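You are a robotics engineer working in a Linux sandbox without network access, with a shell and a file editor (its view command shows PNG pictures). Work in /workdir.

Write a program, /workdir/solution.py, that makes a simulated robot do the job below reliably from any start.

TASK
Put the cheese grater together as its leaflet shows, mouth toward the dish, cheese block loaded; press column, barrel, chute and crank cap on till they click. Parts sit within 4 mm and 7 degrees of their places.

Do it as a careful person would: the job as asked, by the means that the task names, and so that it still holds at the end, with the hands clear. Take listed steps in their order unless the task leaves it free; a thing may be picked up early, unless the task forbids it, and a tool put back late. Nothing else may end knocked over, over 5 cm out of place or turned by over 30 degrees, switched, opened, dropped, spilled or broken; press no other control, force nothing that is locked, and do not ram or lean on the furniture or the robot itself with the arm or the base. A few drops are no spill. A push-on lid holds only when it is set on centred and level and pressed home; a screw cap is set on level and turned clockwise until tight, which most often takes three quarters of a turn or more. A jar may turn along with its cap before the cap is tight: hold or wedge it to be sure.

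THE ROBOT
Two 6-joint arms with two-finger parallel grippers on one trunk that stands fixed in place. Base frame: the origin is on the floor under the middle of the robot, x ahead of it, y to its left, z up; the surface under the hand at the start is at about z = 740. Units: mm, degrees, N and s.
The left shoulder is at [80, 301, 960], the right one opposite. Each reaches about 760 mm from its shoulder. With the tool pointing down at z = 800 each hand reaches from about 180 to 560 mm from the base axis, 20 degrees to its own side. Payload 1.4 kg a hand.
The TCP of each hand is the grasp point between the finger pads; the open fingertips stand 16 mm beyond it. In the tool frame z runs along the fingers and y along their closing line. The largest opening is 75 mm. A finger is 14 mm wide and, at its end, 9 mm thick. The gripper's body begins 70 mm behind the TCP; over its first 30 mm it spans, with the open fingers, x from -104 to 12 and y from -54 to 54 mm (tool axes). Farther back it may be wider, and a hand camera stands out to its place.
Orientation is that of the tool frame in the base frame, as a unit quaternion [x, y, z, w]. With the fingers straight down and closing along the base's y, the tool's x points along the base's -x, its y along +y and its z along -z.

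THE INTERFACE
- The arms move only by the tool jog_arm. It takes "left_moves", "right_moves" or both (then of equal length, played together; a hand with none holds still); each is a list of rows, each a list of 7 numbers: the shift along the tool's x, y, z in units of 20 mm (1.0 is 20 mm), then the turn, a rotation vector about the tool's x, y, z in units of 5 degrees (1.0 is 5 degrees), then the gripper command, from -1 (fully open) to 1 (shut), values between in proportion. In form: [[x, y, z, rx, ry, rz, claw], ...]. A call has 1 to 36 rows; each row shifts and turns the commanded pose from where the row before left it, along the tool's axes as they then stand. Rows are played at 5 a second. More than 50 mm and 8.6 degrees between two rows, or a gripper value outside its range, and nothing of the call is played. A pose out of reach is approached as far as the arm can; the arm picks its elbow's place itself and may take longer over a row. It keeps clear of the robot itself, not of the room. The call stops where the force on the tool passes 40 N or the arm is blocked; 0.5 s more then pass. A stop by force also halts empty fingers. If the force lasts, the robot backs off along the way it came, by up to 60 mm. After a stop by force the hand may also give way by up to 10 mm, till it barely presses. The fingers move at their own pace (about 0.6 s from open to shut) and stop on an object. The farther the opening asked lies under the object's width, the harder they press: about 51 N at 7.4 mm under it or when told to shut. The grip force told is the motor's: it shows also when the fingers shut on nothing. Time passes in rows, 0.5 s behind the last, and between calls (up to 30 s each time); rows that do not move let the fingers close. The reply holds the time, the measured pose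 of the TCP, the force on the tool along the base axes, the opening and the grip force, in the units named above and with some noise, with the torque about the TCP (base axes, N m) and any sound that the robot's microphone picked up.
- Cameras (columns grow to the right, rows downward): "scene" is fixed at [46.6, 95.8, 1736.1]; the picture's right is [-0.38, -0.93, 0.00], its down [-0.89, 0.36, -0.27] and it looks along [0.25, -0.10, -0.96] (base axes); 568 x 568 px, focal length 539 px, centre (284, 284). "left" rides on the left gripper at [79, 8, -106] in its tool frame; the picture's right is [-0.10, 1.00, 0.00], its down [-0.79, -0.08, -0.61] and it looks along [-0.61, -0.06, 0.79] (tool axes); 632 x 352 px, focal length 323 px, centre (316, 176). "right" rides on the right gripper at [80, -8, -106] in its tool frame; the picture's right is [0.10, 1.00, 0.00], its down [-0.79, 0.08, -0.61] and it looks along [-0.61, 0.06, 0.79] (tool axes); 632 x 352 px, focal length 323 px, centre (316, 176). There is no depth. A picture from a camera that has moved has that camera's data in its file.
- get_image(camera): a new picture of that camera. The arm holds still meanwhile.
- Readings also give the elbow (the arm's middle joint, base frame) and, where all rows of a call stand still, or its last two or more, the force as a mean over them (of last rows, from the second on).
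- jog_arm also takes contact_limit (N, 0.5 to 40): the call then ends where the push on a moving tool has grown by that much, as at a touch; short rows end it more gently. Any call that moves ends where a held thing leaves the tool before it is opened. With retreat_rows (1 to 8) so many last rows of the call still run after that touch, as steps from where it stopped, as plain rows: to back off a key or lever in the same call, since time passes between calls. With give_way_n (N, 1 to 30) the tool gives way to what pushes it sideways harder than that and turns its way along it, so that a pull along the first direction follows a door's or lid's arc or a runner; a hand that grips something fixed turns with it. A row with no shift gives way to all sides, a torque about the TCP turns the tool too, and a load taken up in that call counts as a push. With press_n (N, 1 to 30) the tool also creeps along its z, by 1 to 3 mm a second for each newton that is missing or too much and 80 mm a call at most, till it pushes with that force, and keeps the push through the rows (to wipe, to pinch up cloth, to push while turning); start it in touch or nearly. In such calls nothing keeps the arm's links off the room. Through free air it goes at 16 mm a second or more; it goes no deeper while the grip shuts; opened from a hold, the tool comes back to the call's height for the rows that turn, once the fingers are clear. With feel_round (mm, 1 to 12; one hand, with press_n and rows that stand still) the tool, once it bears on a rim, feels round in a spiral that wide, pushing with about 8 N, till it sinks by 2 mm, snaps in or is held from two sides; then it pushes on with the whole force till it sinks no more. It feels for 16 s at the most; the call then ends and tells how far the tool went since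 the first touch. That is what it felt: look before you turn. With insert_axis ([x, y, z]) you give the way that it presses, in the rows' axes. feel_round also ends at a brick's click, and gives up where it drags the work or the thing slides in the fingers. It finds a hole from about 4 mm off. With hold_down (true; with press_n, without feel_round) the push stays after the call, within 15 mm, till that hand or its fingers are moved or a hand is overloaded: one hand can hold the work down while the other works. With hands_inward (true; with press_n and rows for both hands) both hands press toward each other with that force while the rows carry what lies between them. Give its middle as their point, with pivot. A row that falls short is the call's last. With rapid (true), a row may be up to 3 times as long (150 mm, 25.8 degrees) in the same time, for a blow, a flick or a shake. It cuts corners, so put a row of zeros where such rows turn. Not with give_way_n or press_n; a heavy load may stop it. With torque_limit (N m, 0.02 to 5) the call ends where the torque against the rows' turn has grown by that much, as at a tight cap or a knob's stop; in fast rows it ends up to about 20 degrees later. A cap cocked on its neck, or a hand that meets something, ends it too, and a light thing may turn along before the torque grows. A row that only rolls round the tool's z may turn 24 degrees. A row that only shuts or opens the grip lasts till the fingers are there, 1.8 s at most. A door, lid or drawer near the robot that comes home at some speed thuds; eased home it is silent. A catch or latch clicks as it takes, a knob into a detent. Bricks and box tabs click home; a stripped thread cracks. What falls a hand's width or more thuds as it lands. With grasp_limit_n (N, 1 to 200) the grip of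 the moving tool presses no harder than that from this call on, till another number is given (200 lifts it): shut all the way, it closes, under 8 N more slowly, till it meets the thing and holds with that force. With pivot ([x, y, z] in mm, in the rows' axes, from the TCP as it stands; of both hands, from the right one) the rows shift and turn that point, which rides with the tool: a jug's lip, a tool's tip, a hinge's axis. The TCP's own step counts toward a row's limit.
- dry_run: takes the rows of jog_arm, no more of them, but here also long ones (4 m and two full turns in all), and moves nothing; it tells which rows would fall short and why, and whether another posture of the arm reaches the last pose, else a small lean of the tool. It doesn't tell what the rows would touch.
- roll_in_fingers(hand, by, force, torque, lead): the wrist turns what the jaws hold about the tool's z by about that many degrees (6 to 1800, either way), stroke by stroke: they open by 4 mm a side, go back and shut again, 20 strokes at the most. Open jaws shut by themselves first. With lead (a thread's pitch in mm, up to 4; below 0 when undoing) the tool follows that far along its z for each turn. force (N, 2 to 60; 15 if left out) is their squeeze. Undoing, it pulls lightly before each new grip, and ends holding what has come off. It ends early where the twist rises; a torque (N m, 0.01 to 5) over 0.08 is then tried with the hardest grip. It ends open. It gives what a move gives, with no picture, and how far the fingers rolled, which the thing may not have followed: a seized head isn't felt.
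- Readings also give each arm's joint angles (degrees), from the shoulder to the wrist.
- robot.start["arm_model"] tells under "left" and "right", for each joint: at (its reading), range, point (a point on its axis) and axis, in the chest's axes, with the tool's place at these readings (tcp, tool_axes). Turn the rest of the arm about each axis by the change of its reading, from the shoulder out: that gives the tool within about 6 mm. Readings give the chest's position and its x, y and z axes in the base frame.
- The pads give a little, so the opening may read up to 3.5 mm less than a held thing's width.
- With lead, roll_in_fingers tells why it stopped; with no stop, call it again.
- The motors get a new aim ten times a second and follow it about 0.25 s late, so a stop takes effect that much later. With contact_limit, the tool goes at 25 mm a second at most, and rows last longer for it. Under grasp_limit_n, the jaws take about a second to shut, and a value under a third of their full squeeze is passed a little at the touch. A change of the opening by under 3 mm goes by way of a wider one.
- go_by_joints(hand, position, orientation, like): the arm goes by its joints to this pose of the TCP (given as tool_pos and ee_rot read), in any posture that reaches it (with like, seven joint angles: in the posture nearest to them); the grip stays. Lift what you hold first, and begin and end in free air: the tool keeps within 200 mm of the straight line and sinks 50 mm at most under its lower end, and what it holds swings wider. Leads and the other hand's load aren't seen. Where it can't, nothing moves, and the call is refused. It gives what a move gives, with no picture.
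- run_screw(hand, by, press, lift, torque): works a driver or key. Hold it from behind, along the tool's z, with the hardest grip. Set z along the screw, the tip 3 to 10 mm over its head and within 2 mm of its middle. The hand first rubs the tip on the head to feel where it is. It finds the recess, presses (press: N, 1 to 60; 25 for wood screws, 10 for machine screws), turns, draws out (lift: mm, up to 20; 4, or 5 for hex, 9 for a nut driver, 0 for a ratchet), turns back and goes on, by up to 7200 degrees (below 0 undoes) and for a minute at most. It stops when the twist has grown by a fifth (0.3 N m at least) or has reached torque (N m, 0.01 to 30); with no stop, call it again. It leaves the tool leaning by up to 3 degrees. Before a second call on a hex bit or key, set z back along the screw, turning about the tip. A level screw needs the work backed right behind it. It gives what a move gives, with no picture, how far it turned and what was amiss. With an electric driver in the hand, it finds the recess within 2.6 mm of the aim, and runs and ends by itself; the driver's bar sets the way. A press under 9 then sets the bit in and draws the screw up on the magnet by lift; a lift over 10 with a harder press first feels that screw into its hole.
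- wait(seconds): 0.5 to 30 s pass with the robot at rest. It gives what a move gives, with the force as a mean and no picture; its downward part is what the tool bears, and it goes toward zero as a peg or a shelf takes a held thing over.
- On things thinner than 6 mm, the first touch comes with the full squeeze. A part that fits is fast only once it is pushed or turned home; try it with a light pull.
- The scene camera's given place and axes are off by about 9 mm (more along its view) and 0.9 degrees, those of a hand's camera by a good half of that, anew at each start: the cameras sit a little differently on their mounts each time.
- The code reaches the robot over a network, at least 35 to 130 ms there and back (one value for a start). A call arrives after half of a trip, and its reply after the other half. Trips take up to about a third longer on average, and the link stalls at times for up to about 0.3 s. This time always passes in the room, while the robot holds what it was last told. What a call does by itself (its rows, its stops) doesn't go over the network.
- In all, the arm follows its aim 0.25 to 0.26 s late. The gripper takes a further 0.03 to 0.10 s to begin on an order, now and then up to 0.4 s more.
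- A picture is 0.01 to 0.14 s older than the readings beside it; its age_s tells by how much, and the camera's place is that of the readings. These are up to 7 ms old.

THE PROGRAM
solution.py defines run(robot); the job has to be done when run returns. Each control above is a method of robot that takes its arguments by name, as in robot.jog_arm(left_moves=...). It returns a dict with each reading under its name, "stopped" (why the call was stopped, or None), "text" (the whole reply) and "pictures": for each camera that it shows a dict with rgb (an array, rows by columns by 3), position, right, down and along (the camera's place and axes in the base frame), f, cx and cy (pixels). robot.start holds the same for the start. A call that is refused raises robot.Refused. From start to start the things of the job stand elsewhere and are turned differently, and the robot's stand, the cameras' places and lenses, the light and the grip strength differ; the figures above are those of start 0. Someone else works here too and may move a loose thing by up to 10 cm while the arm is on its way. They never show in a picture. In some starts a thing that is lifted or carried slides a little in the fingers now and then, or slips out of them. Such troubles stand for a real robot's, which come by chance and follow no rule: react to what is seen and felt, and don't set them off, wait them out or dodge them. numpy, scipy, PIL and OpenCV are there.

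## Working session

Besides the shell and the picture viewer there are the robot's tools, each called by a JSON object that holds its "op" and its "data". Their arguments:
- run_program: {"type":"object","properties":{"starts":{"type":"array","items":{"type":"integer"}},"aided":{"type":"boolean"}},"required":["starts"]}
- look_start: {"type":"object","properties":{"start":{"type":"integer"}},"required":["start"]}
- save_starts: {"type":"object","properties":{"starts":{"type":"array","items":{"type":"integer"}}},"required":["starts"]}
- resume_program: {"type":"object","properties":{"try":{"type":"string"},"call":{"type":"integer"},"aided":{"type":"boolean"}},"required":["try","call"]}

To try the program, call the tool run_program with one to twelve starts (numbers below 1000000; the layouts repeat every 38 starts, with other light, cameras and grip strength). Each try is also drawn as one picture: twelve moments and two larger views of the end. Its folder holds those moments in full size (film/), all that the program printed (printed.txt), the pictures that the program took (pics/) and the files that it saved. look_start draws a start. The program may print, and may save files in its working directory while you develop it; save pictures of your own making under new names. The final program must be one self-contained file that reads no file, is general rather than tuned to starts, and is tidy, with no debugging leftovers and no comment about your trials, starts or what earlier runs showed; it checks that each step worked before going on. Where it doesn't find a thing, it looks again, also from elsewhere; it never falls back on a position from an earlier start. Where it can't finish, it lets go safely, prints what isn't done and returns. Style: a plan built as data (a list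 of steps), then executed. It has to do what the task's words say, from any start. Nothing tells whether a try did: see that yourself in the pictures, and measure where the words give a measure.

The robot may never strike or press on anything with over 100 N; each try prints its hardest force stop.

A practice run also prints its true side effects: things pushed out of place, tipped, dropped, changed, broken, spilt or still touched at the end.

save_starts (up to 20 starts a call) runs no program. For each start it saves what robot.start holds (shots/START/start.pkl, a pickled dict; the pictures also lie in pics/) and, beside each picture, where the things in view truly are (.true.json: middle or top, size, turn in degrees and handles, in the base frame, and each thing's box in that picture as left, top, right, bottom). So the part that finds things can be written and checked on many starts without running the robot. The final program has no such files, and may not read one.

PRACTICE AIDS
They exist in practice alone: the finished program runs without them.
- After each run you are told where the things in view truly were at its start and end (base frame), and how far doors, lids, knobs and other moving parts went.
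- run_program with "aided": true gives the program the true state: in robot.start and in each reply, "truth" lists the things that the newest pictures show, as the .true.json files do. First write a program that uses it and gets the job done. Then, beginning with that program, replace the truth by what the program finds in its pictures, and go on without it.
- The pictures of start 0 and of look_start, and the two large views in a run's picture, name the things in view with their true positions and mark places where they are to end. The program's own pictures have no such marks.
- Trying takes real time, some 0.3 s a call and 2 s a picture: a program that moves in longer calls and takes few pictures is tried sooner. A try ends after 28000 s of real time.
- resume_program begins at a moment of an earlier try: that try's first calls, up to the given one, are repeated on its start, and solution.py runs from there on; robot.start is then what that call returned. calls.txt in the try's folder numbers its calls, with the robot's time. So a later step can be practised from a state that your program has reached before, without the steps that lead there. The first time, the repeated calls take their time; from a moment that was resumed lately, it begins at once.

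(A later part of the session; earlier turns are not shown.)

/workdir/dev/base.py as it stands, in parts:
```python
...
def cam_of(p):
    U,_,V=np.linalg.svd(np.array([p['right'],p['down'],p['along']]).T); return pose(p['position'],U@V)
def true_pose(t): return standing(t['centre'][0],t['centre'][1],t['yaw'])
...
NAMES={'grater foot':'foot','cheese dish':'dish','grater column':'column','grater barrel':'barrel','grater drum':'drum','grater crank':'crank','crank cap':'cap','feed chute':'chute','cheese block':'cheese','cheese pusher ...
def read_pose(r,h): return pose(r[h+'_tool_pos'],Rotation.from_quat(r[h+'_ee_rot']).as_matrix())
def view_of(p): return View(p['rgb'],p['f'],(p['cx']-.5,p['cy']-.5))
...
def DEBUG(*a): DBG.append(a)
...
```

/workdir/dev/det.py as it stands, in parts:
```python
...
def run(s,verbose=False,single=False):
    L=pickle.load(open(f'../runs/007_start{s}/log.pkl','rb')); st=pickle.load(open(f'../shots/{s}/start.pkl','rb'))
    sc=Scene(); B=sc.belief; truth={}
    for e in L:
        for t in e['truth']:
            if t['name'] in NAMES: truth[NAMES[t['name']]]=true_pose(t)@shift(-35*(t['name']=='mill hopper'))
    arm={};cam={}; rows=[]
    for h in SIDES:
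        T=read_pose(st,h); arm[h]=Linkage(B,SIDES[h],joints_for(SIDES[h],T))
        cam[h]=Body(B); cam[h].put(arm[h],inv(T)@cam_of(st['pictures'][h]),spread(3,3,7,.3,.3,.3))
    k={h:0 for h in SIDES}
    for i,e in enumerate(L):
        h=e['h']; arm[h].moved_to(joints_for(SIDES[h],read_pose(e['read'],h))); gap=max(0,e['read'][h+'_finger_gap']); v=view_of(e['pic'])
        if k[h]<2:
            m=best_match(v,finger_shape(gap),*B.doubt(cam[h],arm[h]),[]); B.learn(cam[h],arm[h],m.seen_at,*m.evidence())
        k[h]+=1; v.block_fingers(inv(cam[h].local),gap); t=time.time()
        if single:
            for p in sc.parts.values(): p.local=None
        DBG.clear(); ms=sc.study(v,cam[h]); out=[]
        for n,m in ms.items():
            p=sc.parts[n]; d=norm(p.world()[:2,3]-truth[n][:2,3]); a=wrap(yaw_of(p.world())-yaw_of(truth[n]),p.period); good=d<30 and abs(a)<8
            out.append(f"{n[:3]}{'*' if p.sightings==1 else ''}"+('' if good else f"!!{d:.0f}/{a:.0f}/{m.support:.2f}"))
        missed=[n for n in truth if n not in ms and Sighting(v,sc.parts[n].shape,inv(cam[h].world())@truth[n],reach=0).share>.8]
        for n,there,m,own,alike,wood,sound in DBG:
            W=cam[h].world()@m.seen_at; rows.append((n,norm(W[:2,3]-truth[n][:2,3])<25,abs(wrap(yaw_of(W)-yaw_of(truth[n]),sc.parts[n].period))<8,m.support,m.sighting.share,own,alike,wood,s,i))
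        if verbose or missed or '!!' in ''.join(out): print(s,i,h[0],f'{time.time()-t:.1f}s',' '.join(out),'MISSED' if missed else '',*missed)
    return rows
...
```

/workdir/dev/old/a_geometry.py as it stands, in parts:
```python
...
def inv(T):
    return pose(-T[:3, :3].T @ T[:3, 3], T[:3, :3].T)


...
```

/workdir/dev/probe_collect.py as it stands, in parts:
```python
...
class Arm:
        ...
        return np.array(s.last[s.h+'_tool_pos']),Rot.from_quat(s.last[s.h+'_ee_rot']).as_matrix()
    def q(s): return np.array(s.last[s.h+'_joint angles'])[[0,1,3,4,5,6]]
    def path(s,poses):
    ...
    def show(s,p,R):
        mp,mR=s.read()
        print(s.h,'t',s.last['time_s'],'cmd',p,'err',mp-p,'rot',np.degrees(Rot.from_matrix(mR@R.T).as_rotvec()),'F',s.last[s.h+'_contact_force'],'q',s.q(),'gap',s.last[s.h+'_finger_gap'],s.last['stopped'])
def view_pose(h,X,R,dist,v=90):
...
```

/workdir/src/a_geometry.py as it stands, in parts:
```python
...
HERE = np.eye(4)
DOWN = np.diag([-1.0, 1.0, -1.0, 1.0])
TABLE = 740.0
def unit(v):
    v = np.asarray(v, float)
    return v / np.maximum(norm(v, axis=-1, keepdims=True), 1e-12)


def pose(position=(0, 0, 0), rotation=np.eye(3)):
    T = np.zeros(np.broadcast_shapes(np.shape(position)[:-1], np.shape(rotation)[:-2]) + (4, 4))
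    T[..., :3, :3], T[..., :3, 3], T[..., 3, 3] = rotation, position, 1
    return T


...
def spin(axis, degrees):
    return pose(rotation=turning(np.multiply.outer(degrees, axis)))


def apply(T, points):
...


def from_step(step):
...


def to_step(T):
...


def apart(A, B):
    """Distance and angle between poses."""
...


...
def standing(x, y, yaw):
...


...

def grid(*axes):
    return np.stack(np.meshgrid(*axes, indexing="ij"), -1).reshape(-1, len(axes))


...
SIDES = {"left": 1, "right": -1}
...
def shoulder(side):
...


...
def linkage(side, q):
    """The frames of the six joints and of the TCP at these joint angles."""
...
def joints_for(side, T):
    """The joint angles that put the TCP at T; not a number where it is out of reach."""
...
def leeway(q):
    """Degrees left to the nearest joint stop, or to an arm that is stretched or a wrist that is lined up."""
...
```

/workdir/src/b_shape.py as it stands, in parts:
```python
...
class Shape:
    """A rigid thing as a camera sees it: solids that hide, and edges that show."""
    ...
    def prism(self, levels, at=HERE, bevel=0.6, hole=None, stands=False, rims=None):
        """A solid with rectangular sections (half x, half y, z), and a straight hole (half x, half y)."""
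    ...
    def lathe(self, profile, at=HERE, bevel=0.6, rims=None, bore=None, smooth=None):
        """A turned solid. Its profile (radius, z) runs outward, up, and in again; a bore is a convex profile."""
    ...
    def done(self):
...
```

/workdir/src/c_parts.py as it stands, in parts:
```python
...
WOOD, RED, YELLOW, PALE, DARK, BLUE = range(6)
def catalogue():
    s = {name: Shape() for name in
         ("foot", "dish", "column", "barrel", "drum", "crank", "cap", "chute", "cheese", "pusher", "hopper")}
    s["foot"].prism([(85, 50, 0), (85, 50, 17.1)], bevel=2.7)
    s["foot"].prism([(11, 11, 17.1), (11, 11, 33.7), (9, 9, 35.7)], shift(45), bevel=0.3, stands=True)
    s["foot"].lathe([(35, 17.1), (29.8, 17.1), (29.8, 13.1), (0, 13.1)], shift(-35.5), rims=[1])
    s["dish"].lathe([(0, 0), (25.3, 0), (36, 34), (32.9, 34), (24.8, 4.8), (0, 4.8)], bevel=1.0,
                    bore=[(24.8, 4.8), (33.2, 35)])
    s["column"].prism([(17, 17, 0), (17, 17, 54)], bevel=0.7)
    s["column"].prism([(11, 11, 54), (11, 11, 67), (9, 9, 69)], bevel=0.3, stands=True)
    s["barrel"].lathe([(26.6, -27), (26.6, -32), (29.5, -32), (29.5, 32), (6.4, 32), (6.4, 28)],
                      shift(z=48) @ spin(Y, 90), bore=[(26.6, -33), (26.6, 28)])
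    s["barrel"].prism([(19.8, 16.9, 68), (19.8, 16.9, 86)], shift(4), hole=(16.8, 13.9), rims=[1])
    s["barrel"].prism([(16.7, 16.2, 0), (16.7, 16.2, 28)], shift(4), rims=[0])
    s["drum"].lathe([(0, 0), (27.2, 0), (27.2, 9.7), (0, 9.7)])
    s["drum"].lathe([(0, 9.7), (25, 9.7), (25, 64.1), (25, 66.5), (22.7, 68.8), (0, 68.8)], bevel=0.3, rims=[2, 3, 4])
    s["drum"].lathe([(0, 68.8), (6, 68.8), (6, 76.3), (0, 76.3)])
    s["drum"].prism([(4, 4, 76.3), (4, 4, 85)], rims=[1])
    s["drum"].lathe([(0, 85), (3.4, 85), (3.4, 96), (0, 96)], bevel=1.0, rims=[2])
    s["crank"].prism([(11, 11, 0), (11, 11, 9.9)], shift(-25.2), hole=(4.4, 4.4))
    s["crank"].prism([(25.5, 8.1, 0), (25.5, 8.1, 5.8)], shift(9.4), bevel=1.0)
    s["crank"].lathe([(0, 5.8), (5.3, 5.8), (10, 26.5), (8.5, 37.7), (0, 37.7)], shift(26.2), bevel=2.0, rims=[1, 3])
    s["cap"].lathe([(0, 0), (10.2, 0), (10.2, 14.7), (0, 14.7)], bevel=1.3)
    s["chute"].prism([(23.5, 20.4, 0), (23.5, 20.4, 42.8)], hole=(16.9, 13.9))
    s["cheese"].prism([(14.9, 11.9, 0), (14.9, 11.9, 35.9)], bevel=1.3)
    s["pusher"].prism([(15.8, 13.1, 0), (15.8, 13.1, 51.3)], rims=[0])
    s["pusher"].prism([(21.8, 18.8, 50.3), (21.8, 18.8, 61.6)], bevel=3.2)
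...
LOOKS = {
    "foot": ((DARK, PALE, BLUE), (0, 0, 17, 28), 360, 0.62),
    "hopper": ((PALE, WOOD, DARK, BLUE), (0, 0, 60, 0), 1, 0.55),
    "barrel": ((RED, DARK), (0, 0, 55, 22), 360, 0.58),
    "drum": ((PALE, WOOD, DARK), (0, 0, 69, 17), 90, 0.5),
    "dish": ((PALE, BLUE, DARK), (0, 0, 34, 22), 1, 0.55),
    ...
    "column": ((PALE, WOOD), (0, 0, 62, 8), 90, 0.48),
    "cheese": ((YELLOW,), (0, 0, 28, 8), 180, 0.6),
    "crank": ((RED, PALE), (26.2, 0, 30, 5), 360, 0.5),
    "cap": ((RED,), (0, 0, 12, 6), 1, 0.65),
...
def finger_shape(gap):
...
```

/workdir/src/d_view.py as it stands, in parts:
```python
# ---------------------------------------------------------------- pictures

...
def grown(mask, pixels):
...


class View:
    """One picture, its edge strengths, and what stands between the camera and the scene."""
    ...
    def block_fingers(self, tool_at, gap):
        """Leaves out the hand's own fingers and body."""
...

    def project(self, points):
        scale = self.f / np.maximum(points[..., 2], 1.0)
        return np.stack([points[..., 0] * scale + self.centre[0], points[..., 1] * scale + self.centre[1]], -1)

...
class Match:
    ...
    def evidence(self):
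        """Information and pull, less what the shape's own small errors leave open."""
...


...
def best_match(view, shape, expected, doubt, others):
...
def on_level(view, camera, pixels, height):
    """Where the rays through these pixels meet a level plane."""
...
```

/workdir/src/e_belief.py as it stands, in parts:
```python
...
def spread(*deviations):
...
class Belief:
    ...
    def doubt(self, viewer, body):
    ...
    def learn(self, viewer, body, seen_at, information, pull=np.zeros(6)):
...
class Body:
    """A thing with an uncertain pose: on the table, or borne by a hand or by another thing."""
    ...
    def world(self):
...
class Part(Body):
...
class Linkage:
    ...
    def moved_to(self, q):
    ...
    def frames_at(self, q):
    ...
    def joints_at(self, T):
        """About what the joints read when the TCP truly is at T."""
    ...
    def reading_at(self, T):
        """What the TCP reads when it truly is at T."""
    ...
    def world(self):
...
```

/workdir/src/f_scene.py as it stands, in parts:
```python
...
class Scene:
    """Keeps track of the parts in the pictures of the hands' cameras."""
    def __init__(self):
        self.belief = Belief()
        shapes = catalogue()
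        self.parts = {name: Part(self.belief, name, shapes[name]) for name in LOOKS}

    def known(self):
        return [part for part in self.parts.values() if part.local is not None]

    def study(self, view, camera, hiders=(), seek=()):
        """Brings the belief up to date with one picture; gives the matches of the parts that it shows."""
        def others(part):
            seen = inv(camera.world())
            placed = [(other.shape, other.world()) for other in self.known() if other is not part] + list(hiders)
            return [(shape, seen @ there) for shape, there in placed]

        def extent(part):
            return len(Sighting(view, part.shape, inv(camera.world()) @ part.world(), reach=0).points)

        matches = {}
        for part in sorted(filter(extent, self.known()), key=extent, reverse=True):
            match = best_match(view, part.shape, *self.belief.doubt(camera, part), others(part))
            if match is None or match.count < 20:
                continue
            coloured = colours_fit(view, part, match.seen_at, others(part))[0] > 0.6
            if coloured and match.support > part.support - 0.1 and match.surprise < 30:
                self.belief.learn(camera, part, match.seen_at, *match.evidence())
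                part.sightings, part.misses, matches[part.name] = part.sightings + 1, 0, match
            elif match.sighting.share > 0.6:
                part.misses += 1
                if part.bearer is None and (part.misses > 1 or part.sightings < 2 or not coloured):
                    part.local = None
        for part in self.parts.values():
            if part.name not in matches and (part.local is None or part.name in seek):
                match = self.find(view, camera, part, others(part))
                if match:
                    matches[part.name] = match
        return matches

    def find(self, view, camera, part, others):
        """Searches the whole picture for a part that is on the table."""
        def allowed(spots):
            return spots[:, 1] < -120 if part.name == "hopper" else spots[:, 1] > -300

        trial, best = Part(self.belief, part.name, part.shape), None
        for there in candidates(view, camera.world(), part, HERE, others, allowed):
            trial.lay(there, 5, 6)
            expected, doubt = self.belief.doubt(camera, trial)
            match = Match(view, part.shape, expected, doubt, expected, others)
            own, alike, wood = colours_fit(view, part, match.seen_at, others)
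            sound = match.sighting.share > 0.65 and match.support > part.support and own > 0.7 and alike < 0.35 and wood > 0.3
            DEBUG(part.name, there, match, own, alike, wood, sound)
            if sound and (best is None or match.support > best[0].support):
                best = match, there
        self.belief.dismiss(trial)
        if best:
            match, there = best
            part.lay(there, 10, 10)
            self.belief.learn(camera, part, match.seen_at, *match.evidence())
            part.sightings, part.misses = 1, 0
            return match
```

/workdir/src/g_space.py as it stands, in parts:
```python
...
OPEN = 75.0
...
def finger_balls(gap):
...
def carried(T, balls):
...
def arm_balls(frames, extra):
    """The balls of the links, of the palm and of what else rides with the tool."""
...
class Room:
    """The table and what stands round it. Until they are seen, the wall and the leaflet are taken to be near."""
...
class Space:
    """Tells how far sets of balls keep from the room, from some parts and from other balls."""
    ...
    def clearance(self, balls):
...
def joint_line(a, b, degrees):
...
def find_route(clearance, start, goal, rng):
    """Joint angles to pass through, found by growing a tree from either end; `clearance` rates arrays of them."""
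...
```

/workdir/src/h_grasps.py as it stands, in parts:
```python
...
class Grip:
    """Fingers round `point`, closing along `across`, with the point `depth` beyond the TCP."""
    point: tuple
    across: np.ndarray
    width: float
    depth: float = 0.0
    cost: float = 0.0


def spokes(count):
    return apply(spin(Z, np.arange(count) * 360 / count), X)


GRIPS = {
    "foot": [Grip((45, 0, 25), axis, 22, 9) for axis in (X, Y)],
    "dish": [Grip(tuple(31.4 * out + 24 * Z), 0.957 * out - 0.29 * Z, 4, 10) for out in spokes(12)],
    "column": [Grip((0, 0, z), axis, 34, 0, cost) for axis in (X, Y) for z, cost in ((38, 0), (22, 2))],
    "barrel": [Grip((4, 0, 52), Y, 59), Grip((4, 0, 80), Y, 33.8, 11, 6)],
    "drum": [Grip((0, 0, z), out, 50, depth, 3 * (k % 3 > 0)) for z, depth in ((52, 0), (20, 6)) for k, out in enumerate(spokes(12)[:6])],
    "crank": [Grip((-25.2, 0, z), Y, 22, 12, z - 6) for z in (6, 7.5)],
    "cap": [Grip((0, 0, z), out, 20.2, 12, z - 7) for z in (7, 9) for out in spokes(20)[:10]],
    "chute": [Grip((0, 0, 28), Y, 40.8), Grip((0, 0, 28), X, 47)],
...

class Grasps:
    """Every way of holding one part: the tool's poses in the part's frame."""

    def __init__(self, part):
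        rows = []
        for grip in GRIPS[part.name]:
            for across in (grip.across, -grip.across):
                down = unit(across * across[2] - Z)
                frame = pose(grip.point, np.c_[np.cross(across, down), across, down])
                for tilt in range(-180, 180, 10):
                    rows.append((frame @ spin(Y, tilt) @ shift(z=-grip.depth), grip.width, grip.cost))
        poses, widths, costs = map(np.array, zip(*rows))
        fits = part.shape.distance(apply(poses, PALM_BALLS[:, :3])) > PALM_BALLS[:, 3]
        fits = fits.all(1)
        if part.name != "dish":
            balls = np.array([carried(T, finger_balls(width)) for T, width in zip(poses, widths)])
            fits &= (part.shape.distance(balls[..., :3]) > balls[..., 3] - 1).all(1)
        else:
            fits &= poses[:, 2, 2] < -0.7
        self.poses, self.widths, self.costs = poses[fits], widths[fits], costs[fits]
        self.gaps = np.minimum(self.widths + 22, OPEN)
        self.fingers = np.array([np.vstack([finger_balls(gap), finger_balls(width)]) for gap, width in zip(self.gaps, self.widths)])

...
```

```bash
cd /workdir
python - <<'E'
p='/workdir/src/h_grasps.py'; s=open(p).read()
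s=s.replace("                for tilt in range(-180, 180, 10):","                for tilt in TILTS.get(part.name, range(-180, 180, 15)):")
s=s.replace("\n\nclass Grasps:","""TILTS = {"crank": (0, 15, -15, 30, -30, 37, -37, 44, -44), "cap": (0, 15, -15, 30, -30, 37, -37, 44, -44),
         "foot": (0, 15, -15, 30, -30), "drum": [sign * tilt for sign in (1, -1) for tilt in (10, 30, 54, 60, 90, 120, 135, 150)]}


class Grasps:""")
s=s.replace('''    "crank": [Grip((-25.2, 0, z), Y, 22, 12, z - 6) for z in (6, 7.5)],''','''    "crank": [Grip((-25.2, 0, 7.5), Y, 22, 12)] + [Grip((26.2, 0, 27), out, 20, 6, 8) for out in spokes(12)[:6]],''')
s=s.replace('''[Grip((0, 0, z), out, 20.2, 12, z - 7) for z in (7, 9) for out in spokes(20)[:10]]''','''[Grip((0, 0, 8.5), out, 20.2, 12) for out in spokes(20)[:10]]''')
s=s.replace("    cost: float = 0.0\n","    cost: float = 0.0\n")
open(p,'w').write(s)
p='/workdir/src/c_parts.py'; s=open(p).read()
s=s.replace('''    s["drum"].prism([(4, 4, 76.3), (4, 4, 85)], rims=[1])\n''','''    s["drum"].lathe([(0, 76.3), (4, 76.3), (4, 85), (0, 85)], rims=[], smooth=[])
    s["square"].prism([(4, 4, 76.3), (4, 4, 85)], bevel=0.3, stands=True)
''').replace('"pusher", "hopper")}','"pusher", "hopper", "square")}').replace("(0, 0, 69, 17), 90, 0.5)","(0, 0, 69, 17), 1, 0.5)").replace("(26.2, 0, 30, 5), 360, 0.5)","(26.2, 0, 30, 5), 360, 0.62)").replace("(0, 0, 28, 8), 180, 0.6)","(0, 0, 28, 8), 180, 0.67)")
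s=s.replace('''s["drum"].lathe([(0, 0), (27.2, 0), (27.2, 9.7), (0, 9.7)])''','''s["drum"].lathe([(22.5, 9), (22.5, 0), (27.2, 0), (27.2, 9.7), (0, 9.7)])''')
open(p,'w').write(s)
p='/workdir/src/f_scene.py'; s=open(p).read()
s=s.replace("        self.parts = {name: Part(self.belief, name, shapes[name]) for name in LOOKS}\n","        self.parts = {name: Part(self.belief, name, shapes[name]) for name in LOOKS}\n        self.square = shapes[\"square\"]\n")
s=s.replace("            DEBUG(part.name, there, match, own, alike, wood, sound)\n","            DEBUG(part.name, there, match, own, alike, wood, sound)  # dev\n")
open(p,'w').write(s)
E
cat > src/i_driver.py <<'E'
# ---------------------------------------------------------------- moving the arms

class Setback(Exception):
    """Something did not go as planned; the step may be tried again."""


class Hand(Linkage):
    def __init__(self, belief, name, start):
        super().__init__(belief, SIDES[name])
        self.name, self.claw, self.held = name, -1.0, None
        self.read(start)
        picture = start["pictures"][name]
        given = pose(picture["position"], Rotation.from_matrix(np.c_[picture["right"], picture["down"], picture["along"]]).as_matrix())
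        self.camera = Body(belief)
        self.camera.put(self, inv(self.reading) @ given, spread(3, 3, 7, 0.3, 0.3, 0.3))

    def read(self, reply):
        self.reading = pose(reply[self.name + "_tool_pos"], Rotation.from_quat(reply[self.name + "_ee_rot"]).as_matrix())
        self.gap = max(reply[self.name + "_finger_gap"], 0.0)
        self.force = np.array(reply[self.name + "_contact_force"])
        q = joints_for(self.side, self.reading)
        self.moved_to(q if np.isfinite(q).all() else np.delete(reply[self.name + "_joint angles"], 2))

    def load_balls(self):
        """The balls of the fingers and of what they hold."""
        load = [carried(self.held.local, self.held.shape.balls)] if self.held else []
        return np.vstack([finger_balls(self.gap), *load])

    def balls(self):
        return arm_balls(self.frames, self.load_balls())


class Driver:
    """Plays paths on the robot and keeps the readings up to date."""

    ROW = np.array([20.0, 20, 20, 5, 5, 5])

    def __init__(self, robot, belief):
        self.robot, self.heard = robot, ""
        self.hands = [Hand(belief, name, robot.start) for name in SIDES]

    def other(self, hand):
        return self.hands[hand is self.hands[0]]

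    def jog(self, paths, still=0, **options):
        """Takes each hand through its list of readings; tells why the call was stopped, if it was."""
        rows = {}
        for hand, path in paths.items():
            path = [hand.reading, *path]
            path += path[-1:] * still
            rows[hand.name + "_moves"] = [[*map(float, to_step(inv(a) @ b) / self.ROW), hand.claw] for a, b in zip(path, path[1:])]
        for first in range(0, len(path) - 1, 36):
            reply = self.robot.jog_arm(**{name: moves[first:first + 36] for name, moves in rows.items()}, **options)
            for hand in self.hands:
                hand.read(reply)
            self.heard += " ".join(line for line in reply["text"].splitlines() if "sound" in line or "click" in line)
            LOG("jog", self, rows, options, reply)  # dev
            if reply["stopped"]:
                return reply["stopped"]

    def set_gap(self, hand, gap, **options):
        claw = float(np.clip(1 - 2 * gap / OPEN, -1, 1))
        if claw != hand.claw:
            hand.claw = claw
            self.jog({hand: []}, still=3, **options)

    def follow(self, hand, route):
        """Goes through joint angles in free air, easing in and out."""
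        line = np.vstack([joint_line(a, b, 0.3) for a, b in zip(route, route[1:])])
        readings = linkage(hand.side, line)[-1]
        distances, angles = apart(readings[:-1], readings[1:])
        along = np.r_[0, np.cumsum(np.maximum(distances / (26 if hand.held else 36), angles / 6.5))]
        rows, at = [], 0.0
        while at < along[-1]:
            at += min(1, 0.35 + 0.5 * at, 0.2 + 0.4 * (along[-1] - at))
            rows.append(readings[min(np.searchsorted(along, at), len(along) - 1)])
        if self.jog({hand: rows}, still=1):
            raise Setback(f"the {hand.name} arm was stopped on its way")

    def glide(self, hand, target, pace=10.0, **options):
        """Goes straight to a true pose of the TCP, `pace` mm a row."""
        step = to_step(inv(hand.world()) @ target)
        count = int(max(norm(step[:3]) / pace, norm(step[3:]) / 3)) + 1
        return self.jog({hand: hand.reading @ from_step(np.outer(np.arange(1, count + 1) / count, step))}, **options)

    def settle(self, hand, target, within=0.6, point=np.zeros(3)):
        """Creeps to a true pose, against the joints' friction, till this point of the tool is there."""
        for _ in range(9):
            distance, angle = apart(hand.world() @ pose(point), target @ pose(point))
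            if distance < within and angle < within + 0.1:
                break
            if self.glide(hand, target):
                raise Setback(f"the {hand.name} hand met something")

    def creep(self, hand, target, pace=6.0):
        """Goes straight to a true pose in short calls, each of which makes up for the last one's error."""
        start = hand.world()
        step = to_step(inv(start) @ target)
        count = int(norm(step[:3]) / pace) + 1
        for k in range(1, count + 1):
            station = start @ from_step(step * k / count)
            if self.glide(hand, station) or apart(hand.world(), station)[0] > 7.5:
                raise Setback(f"the {hand.name} hand met something")

    def press(self, hand, direction, newtons, rows=8, **options):
        axis = hand.world()[:3, :3].T @ direction
        return self.jog({hand: []}, still=rows, press_n=newtons, insert_axis=[float(v) for v in axis], **options)

    def picture(self, hand):
        self.jog({hand: []}, still=1)
        picture = self.robot.get_image(camera=hand.name)["pictures"][hand.name]
        return View(picture["rgb"], picture["f"], (picture["cx"] - 0.5, picture["cy"] - 0.5))
E
cat > src/j_cell.py <<'E'
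# ---------------------------------------------------------------- looking and travelling

SURVEY = (("right", 330, -130), ("right", 520, -130), ("right", 560, 50), ("right", 330, 40),
          ("left", 330, 330), ("left", 520, 330), ("left", 600, 200), ("left", 430, 150), ("left", 290, 170))
REST = {"left": np.array([8.0, -12, 50, 72, 90, 0]), "right": np.array([-5.0, -12, 50, 72, 90, 0])}


class Cell(Driver):
    """The robot, with what it knows of its surroundings."""

    def __init__(self, robot):
        self.scene, self.room, self.rng = Scene(), Room(), np.random.default_rng(0)
        self.parts, self.belief = self.scene.parts, self.scene.belief
        super().__init__(robot, self.belief)

    def space(self, without=(), hand=None):
        """What is to be kept clear of: the room, the parts that are not in a hand, and the arm beside this one."""
        placed = [(part.shape, part.world()) for part in self.scene.known() if part not in without and part.bearer not in self.hands]
        if not self.surveyed:
            placed.append((CLUTTER, HERE))
        return Space(self.room, placed, self.other(hand).balls() if hand else None)

    def travel(self, hand, goal):
        """Goes through free air to these joint angles."""
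        space, extra = self.space(hand=hand), hand.load_balls()
        route = find_route(lambda q: space.clearance(arm_balls(hand.frames_at(q), extra)), hand.q, goal, self.rng)
        if route is None:
            raise Setback(f"no way was found for the {hand.name} arm")
        self.follow(hand, route)

    def go(self, hand, target):
        self.travel(hand, joints_for(hand.side, hand.reading_at(target)))

    def park(self, hand):
        if np.abs(hand.q - REST[hand.name]).max() > 5:
            self.travel(hand, REST[hand.name])

    def look(self, hand, seek=()):
        view = self.picture(hand)
        view.block_fingers(inv(hand.camera.local), hand.gap)
        view.block_balls(carried(inv(hand.camera.world()), self.other(hand).balls()))
        matches = self.scene.study(view, hand.camera, seek)
        self.room.study(view, hand.camera.world())
        self.view = view
        LOG("look", self, hand, view, matches)  # dev
        return matches

    def find_fingers(self, hand):
        """Finds how the camera sits on the hand."""
        for gap in (OPEN, 30, 0):
            self.set_gap(hand, gap)
            match = best_match(self.picture(hand), finger_shape(hand.gap), *self.belief.doubt(hand.camera, hand), [])
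            LOG("fingers", self, hand, match)  # dev
            if match and match.support > 0.45:
                self.belief.learn(hand.camera, hand, match.seen_at, *match.evidence())

    def viewpoint(self, hand, point, distance, whim):
        """The joint angles from which the camera best sees a point, in the upper half of its picture."""
        heading = np.degrees(np.arctan2(*(point - shoulder(hand.side))[1::-1]))
        yaw, tilt, lean = grid(np.arange(-90, 91, 15), np.arange(-20, 61, 10), (-25, 0, 25)).T
        eye = apply(hand.camera.local, distance * unit((0, -0.22, 1)))
        tools = pose(point) @ spin(Z, heading) @ spin(X, lean) @ spin(Y, -tilt) @ spin(Z, yaw) @ DOWN @ pose(-eye)
        joints = hand.joints_at(tools)
        costs = np.abs(tilt + 5) + np.abs(lean) + 0.3 * np.abs(yaw) + whim * self.rng.normal(size=len(yaw))
        usable = np.flatnonzero(leeway(joints) > 6)
        if len(usable):
            balls = arm_balls(hand.frames_at(joints[usable]), hand.load_balls())
            usable = usable[self.space(hand=hand).clearance(balls) > 15]
        return joints[usable[costs[usable].argmin()]] if len(usable) else None

    def look_at(self, hand, point, distance, whim=0, seek=()):
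        joints = self.viewpoint(hand, np.array(point, float), distance, whim)
        if joints is None:
            return {}
        self.travel(hand, joints)
        return self.look(hand, seek)

    def sweep(self, done, whim, seek=()):
        """Looks over the table, hand by hand, till `done` says that it is enough."""
        for name, x, y in SURVEY:
            if done():
                return
            hand = self.hands[name == "right"]
            self.park(self.other(hand))
            self.look_at(hand, np.r_[(x, y) + whim * self.rng.normal(size=2), TABLE], 370 - whim, whim, seek)

    def survey(self):
        def all_found():
            return all(part.local is not None and part.sightings > 1 for part in self.parts.values())

        self.surveyed = False
        for hand in self.hands:
            self.find_fingers(hand)
        self.sweep(lambda: False, 0)
        for whim in (20, 40):
            self.sweep(all_found, whim)
        self.surveyed = True
        if self.parts["hopper"].local is not None:
            self.room.mill = self.parts["hopper"].world()[1, 3] - 85


CLUTTER = Shape()
CLUTTER.prism([(300, 500, 0), (300, 500, 105)], standing(500, 0, 0))
CLUTTER.done()
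E
python - <<'E'
p='/workdir/src/d_view.py'; s=open(p).read()
s=s.replace('''    def project(self''','''    def block_balls(self, balls):
        for *centre, radius in balls[balls[:, 2] > 0.5 * balls[:, 3] + 15]:
            rim = np.array(centre) + 1.15 * radius * unit(np.cross(centre, spokes(10)))
            pixels = np.rint(self.project(rim)).astype(np.int32)
            if radius > 0 and rim[:, 2].min() > 5:
                cv2.fillConvexPoly(self.blocked, cv2.convexHull(pixels), 1)

    def project(self''')
open(p,'w').write(s)
p='/workdir/src/h_grasps.py'; s=open(p).read()
f='''def spokes(count):
    return apply(spin(Z, np.arange(count) * 360 / count), X)


'''
s=s.replace(f,''); open(p,'w').write(s)
p='/workdir/src/a_geometry.py'; s=open(p).read(); s=s.replace("def grid(",f+"def grid("); open(p,'w').write(s)
p='/workdir/src/f_scene.py'; s=open(p).read()
s=s.replace("hiders=(), seek=()","seek=()").replace('''            placed = [(other.shape, other.world()) for other in self.known() if other is not part] + list(hiders)
            return [(shape, seen @ there) for shape, there in placed]
''','''            return [(other.shape, seen @ other.world()) for other in self.known() if other is not part]
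''')
open(p,'w').write(s)
p='/workdir/src/g_space.py'; s=open(p).read()
s=s.replace('''-180.0

''','''-180.0
        self.borders = {BLUE: np.zeros((0, 3)), PALE: np.zeros((0, 3))}

    def study(self, view, camera):
        """Measures where the table's wood meets the blue wall and the white leaflet."""
        colours = np.where(view.blocked, -1, view.colours.astype(int))
        wood = cv2.morphologyEx(np.uint8(colours == WOOD), cv2.MORPH_OPEN, np.ones((9, 9)))
        if camera[2, 3] < TABLE + 250:
            return
        for colour in self.borders:
            _, labels, sizes, _ = cv2.connectedComponentsWithStats(np.uint8(colours == colour))
            large = np.uint8((sizes[labels, cv2.CC_STAT_AREA] > 5000) & (labels > 0))
            points = on_level(view, camera, np.argwhere(wood & grown(large, 5))[:, ::-1], TABLE)
            x, y, _ = points.T
            chosen = (y > 350) & (x > 250) & (x < 700) if colour == BLUE else (x > 540) & (np.abs(y - 50) < 180)
            self.borders[colour] = np.vstack([self.borders[colour], points[chosen]])
        if len(self.borders[BLUE]) > 300:
            self.wall = np.median(self.borders[BLUE][:, 1])
        if len(self.borders[PALE]) > 600:
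            self.leaflet = np.percentile(self.borders[PALE][:, 0], 30)

''',1)
open(p,'w').write(s)
E
cd dev; sed -i "s#\[a-h\]_#[a-y]_#" base.py; python - <<'E'
from base import *
for h in SIDES:
    F=linkage(SIDES[h],REST[h]); b=arm_balls(F,finger_balls(75)); r=Room(); print(to_step(F[-1]),F[-1][:3,2],Space(r,[(CLUTTER,HERE)]).clearance(b),b[:,0].max(),b[:,1].min(),b[:,1].max(),b[:,2].min())
for q in ([8,-20,85,85,90,0],[8,-25,75,80,90,0],[8,-15,90,80,90,0],[4,-10,105,75,90,0],[0,-15,95,80,90,0],[0,-30,105,80,90,0]):
    F=linkage(1,np.array(q,float)); b=arm_balls(F,finger_balls(75)); print(q,F[-1][:3,3],F[-1][:3,2],Space(r,[(CLUTTER,HERE)]).clearance(b),b[:,0].max(),b[:,1].min(),b[:,1].max(),b[:,2].min())
E
```

```text
[ 336.71  261.11 1324.7     7.68  109.8    -5.38] [ 0.93 -0.13 -0.34] 40.0 354.10091283717236 216.1411391107106 318.7048142642622 1018.6888560440283
[ 338.36 -324.35 1324.7     4.8   109.92   -3.36] [ 0.94 -0.08 -0.34] 40.0 353.64135741512604 -371.50625392691927 -269.2958068696508 1018.6888560440284
[8, -20, 85, 85, 90, 0] [ 266.41  270.99 1135.89] [ 0.5  -0.07 -0.87] 40.0 306.91391065069274 218.04631256268317 324.51160559666744 1016.3815572471544
[8, -25, 75, 80, 90, 0] [ 271.26  270.31 1214.54] [ 0.76 -0.11 -0.64] 39.25574920087661 287.424401121753 221.41894124954257 326.2220590445261 1014.378467222199
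[8, -15, 90, 80, 90, 0] [ 292.19  267.37 1099.99] [ 0.42 -0.06 -0.91] 40.0 342.75645132370164 213.44639511616293 320.2116211443803 1017.9555495773441
[4, -10, 105, 75, 90, 0] [ 281.31  284.52 1014.12] [ 0.17 -0.01 -0.98] 40.0 357.15891233012707 230.82121760531948 335.2504609964431 1002.2717151487316
[0, -15, 95, 80, 90, 0] [ 283.37  300.   1075.78] [ 0.34  0.   -0.94] 40.0 337.9326771147519 249.5 350.5 1017.9555495773441
[0, -30, 105, 80, 90, 0] [ 230.8   300.   1073.62] [ 0.42  0.   -0.91] 40.0 275.5391511996504 249.5 350.5 1011.9615242270663
```

```bash
cd /workdir; ls -la . src dev; wc -l src/*.py
```

```text
.:
total 48
drwxr-xr-x  9 agent agent 4096 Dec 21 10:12 .
drwxr-xr-x 22 root  root  4096 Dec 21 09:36 ..
drwxr-xr-x  3 agent agent 4096 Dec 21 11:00 dev
drwxr-xr-x  2 agent agent 4096 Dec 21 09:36 pics
drwxr-xr-x 13 agent agent 4096 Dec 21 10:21 runs
drwxr-xr-x 42 agent agent 4096 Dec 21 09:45 shots
-rw-r--r--  1 agent agent 4746 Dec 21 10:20 solution.py
drwxr-xr-x  2 agent agent 4096 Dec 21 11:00 src
drwxr-xr-x  3 agent agent 4096 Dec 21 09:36 start0
drwxr-xr-x  2 agent agent 4096 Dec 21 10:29 view

dev:
total 900
drwxr-xr-x 3 agent agent   4096 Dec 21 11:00 .
drwxr-xr-x 9 agent agent   4096 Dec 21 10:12 ..
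-rw-r--r-- 1 agent agent   2190 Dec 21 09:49 arm0.py
-rw-r--r-- 1 agent agent   1915 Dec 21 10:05 armfit.py
-rw-r--r-- 1 agent agent   1684 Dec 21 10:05 armfit2.py
-rw-r--r-- 1 agent agent   3746 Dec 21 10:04 ba.py
-rw-r--r-- 1 agent agent  12734 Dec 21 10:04 ba5.pkl
-rw-r--r-- 1 agent agent  12459 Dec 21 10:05 ba5b.pkl
-rw-r--r-- 1 agent agent   2007 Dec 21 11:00 base.py
-rw-r--r-- 1 agent agent   9363 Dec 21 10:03 cams5.pkl
-rw-r--r-- 1 agent agent   2111 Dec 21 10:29 col.py
-rw-r--r-- 1 agent agent   2018 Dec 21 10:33 det.py
-rw-r--r-- 1 agent agent   2530 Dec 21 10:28 ekf.py
-rw-r--r-- 1 agent agent 219007 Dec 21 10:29 ekf_pic.pkl
-rw-r--r-- 1 agent agent 219007 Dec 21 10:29 ekf_read.pkl
-rw-r--r-- 1 agent agent   7168 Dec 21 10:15 fing.pkl
-rw-r--r-- 1 agent agent   4961 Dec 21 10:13 fing.py
-rw-r--r-- 1 agent agent   2987 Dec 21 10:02 fit1.py
-rw-r--r-- 1 agent agent   1776 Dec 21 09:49 kin.py
-rw-r--r-- 1 agent agent   1021 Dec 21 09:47 kin0.py
-rw-r--r-- 1 agent agent   1672 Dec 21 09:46 lib0.py
-rw-r--r-- 1 agent agent   3317 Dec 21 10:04 models0.py
-rw-r--r-- 1 agent agent   1106 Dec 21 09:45 montage.py
-rw-r--r-- 1 agent agent   1342 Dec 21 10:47 o1.txt
-rw-r--r-- 1 agent agent   1029 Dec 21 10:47 o2.txt
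drwxr-xr-x 2 agent agent   4096 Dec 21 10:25 old
-rw-r--r-- 1 agent agent  56618 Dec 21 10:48 p.out
-rw-r--r-- 1 agent agent   5942 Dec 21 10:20 probe_collect.py
-rw-r--r-- 1 agent agent 132899 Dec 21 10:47 rows1.pkl
-rw-r--r-- 1 agent agent 123527 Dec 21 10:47 rows5.pkl
-rw-r--r-- 1 agent agent   1104 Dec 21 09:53 sheet.py
-rw-r--r-- 1 agent agent   1365 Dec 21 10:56 t.py
-rw-r--r-- 1 agent agent   1171 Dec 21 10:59 t2.py

src:
total 92
drwxr-xr-x 2 agent agent  4096 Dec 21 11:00 .
drwxr-xr-x 9 agent agent  4096 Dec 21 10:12 ..
-rw-r--r-- 1 agent agent  4408 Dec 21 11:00 a_geometry.py
-rw-r--r-- 1 agent agent  8424 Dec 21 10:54 b_shape.py
-rw-r--r-- 1 agent agent  4604 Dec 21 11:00 c_parts.py
-rw-r--r-- 1 agent agent 13919 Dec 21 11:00 d_view.py
-rw-r--r-- 1 agent agent  6340 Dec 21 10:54 e_belief.py
-rw-r--r-- 1 agent agent  3294 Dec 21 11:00 f_scene.py
-rw-r--r-- 1 agent agent  6343 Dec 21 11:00 g_space.py
-rw-r--r-- 1 agent agent  3839 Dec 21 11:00 h_grasps.py
-rw-r--r-- 1 agent agent  5484 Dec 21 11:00 i_driver.py
-rw-r--r-- 1 agent agent  4948 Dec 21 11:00 j_cell.py
  128 src/a_geometry.py
  152 src/b_shape.py
   76 src/c_parts.py
  260 src/d_view.py
  150 src/e_belief.py
   65 src/f_scene.py
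  130 src/g_space.py
   68 src/h_grasps.py
  112 src/i_driver.py
  104 src/j_cell.py
 1245 total
```

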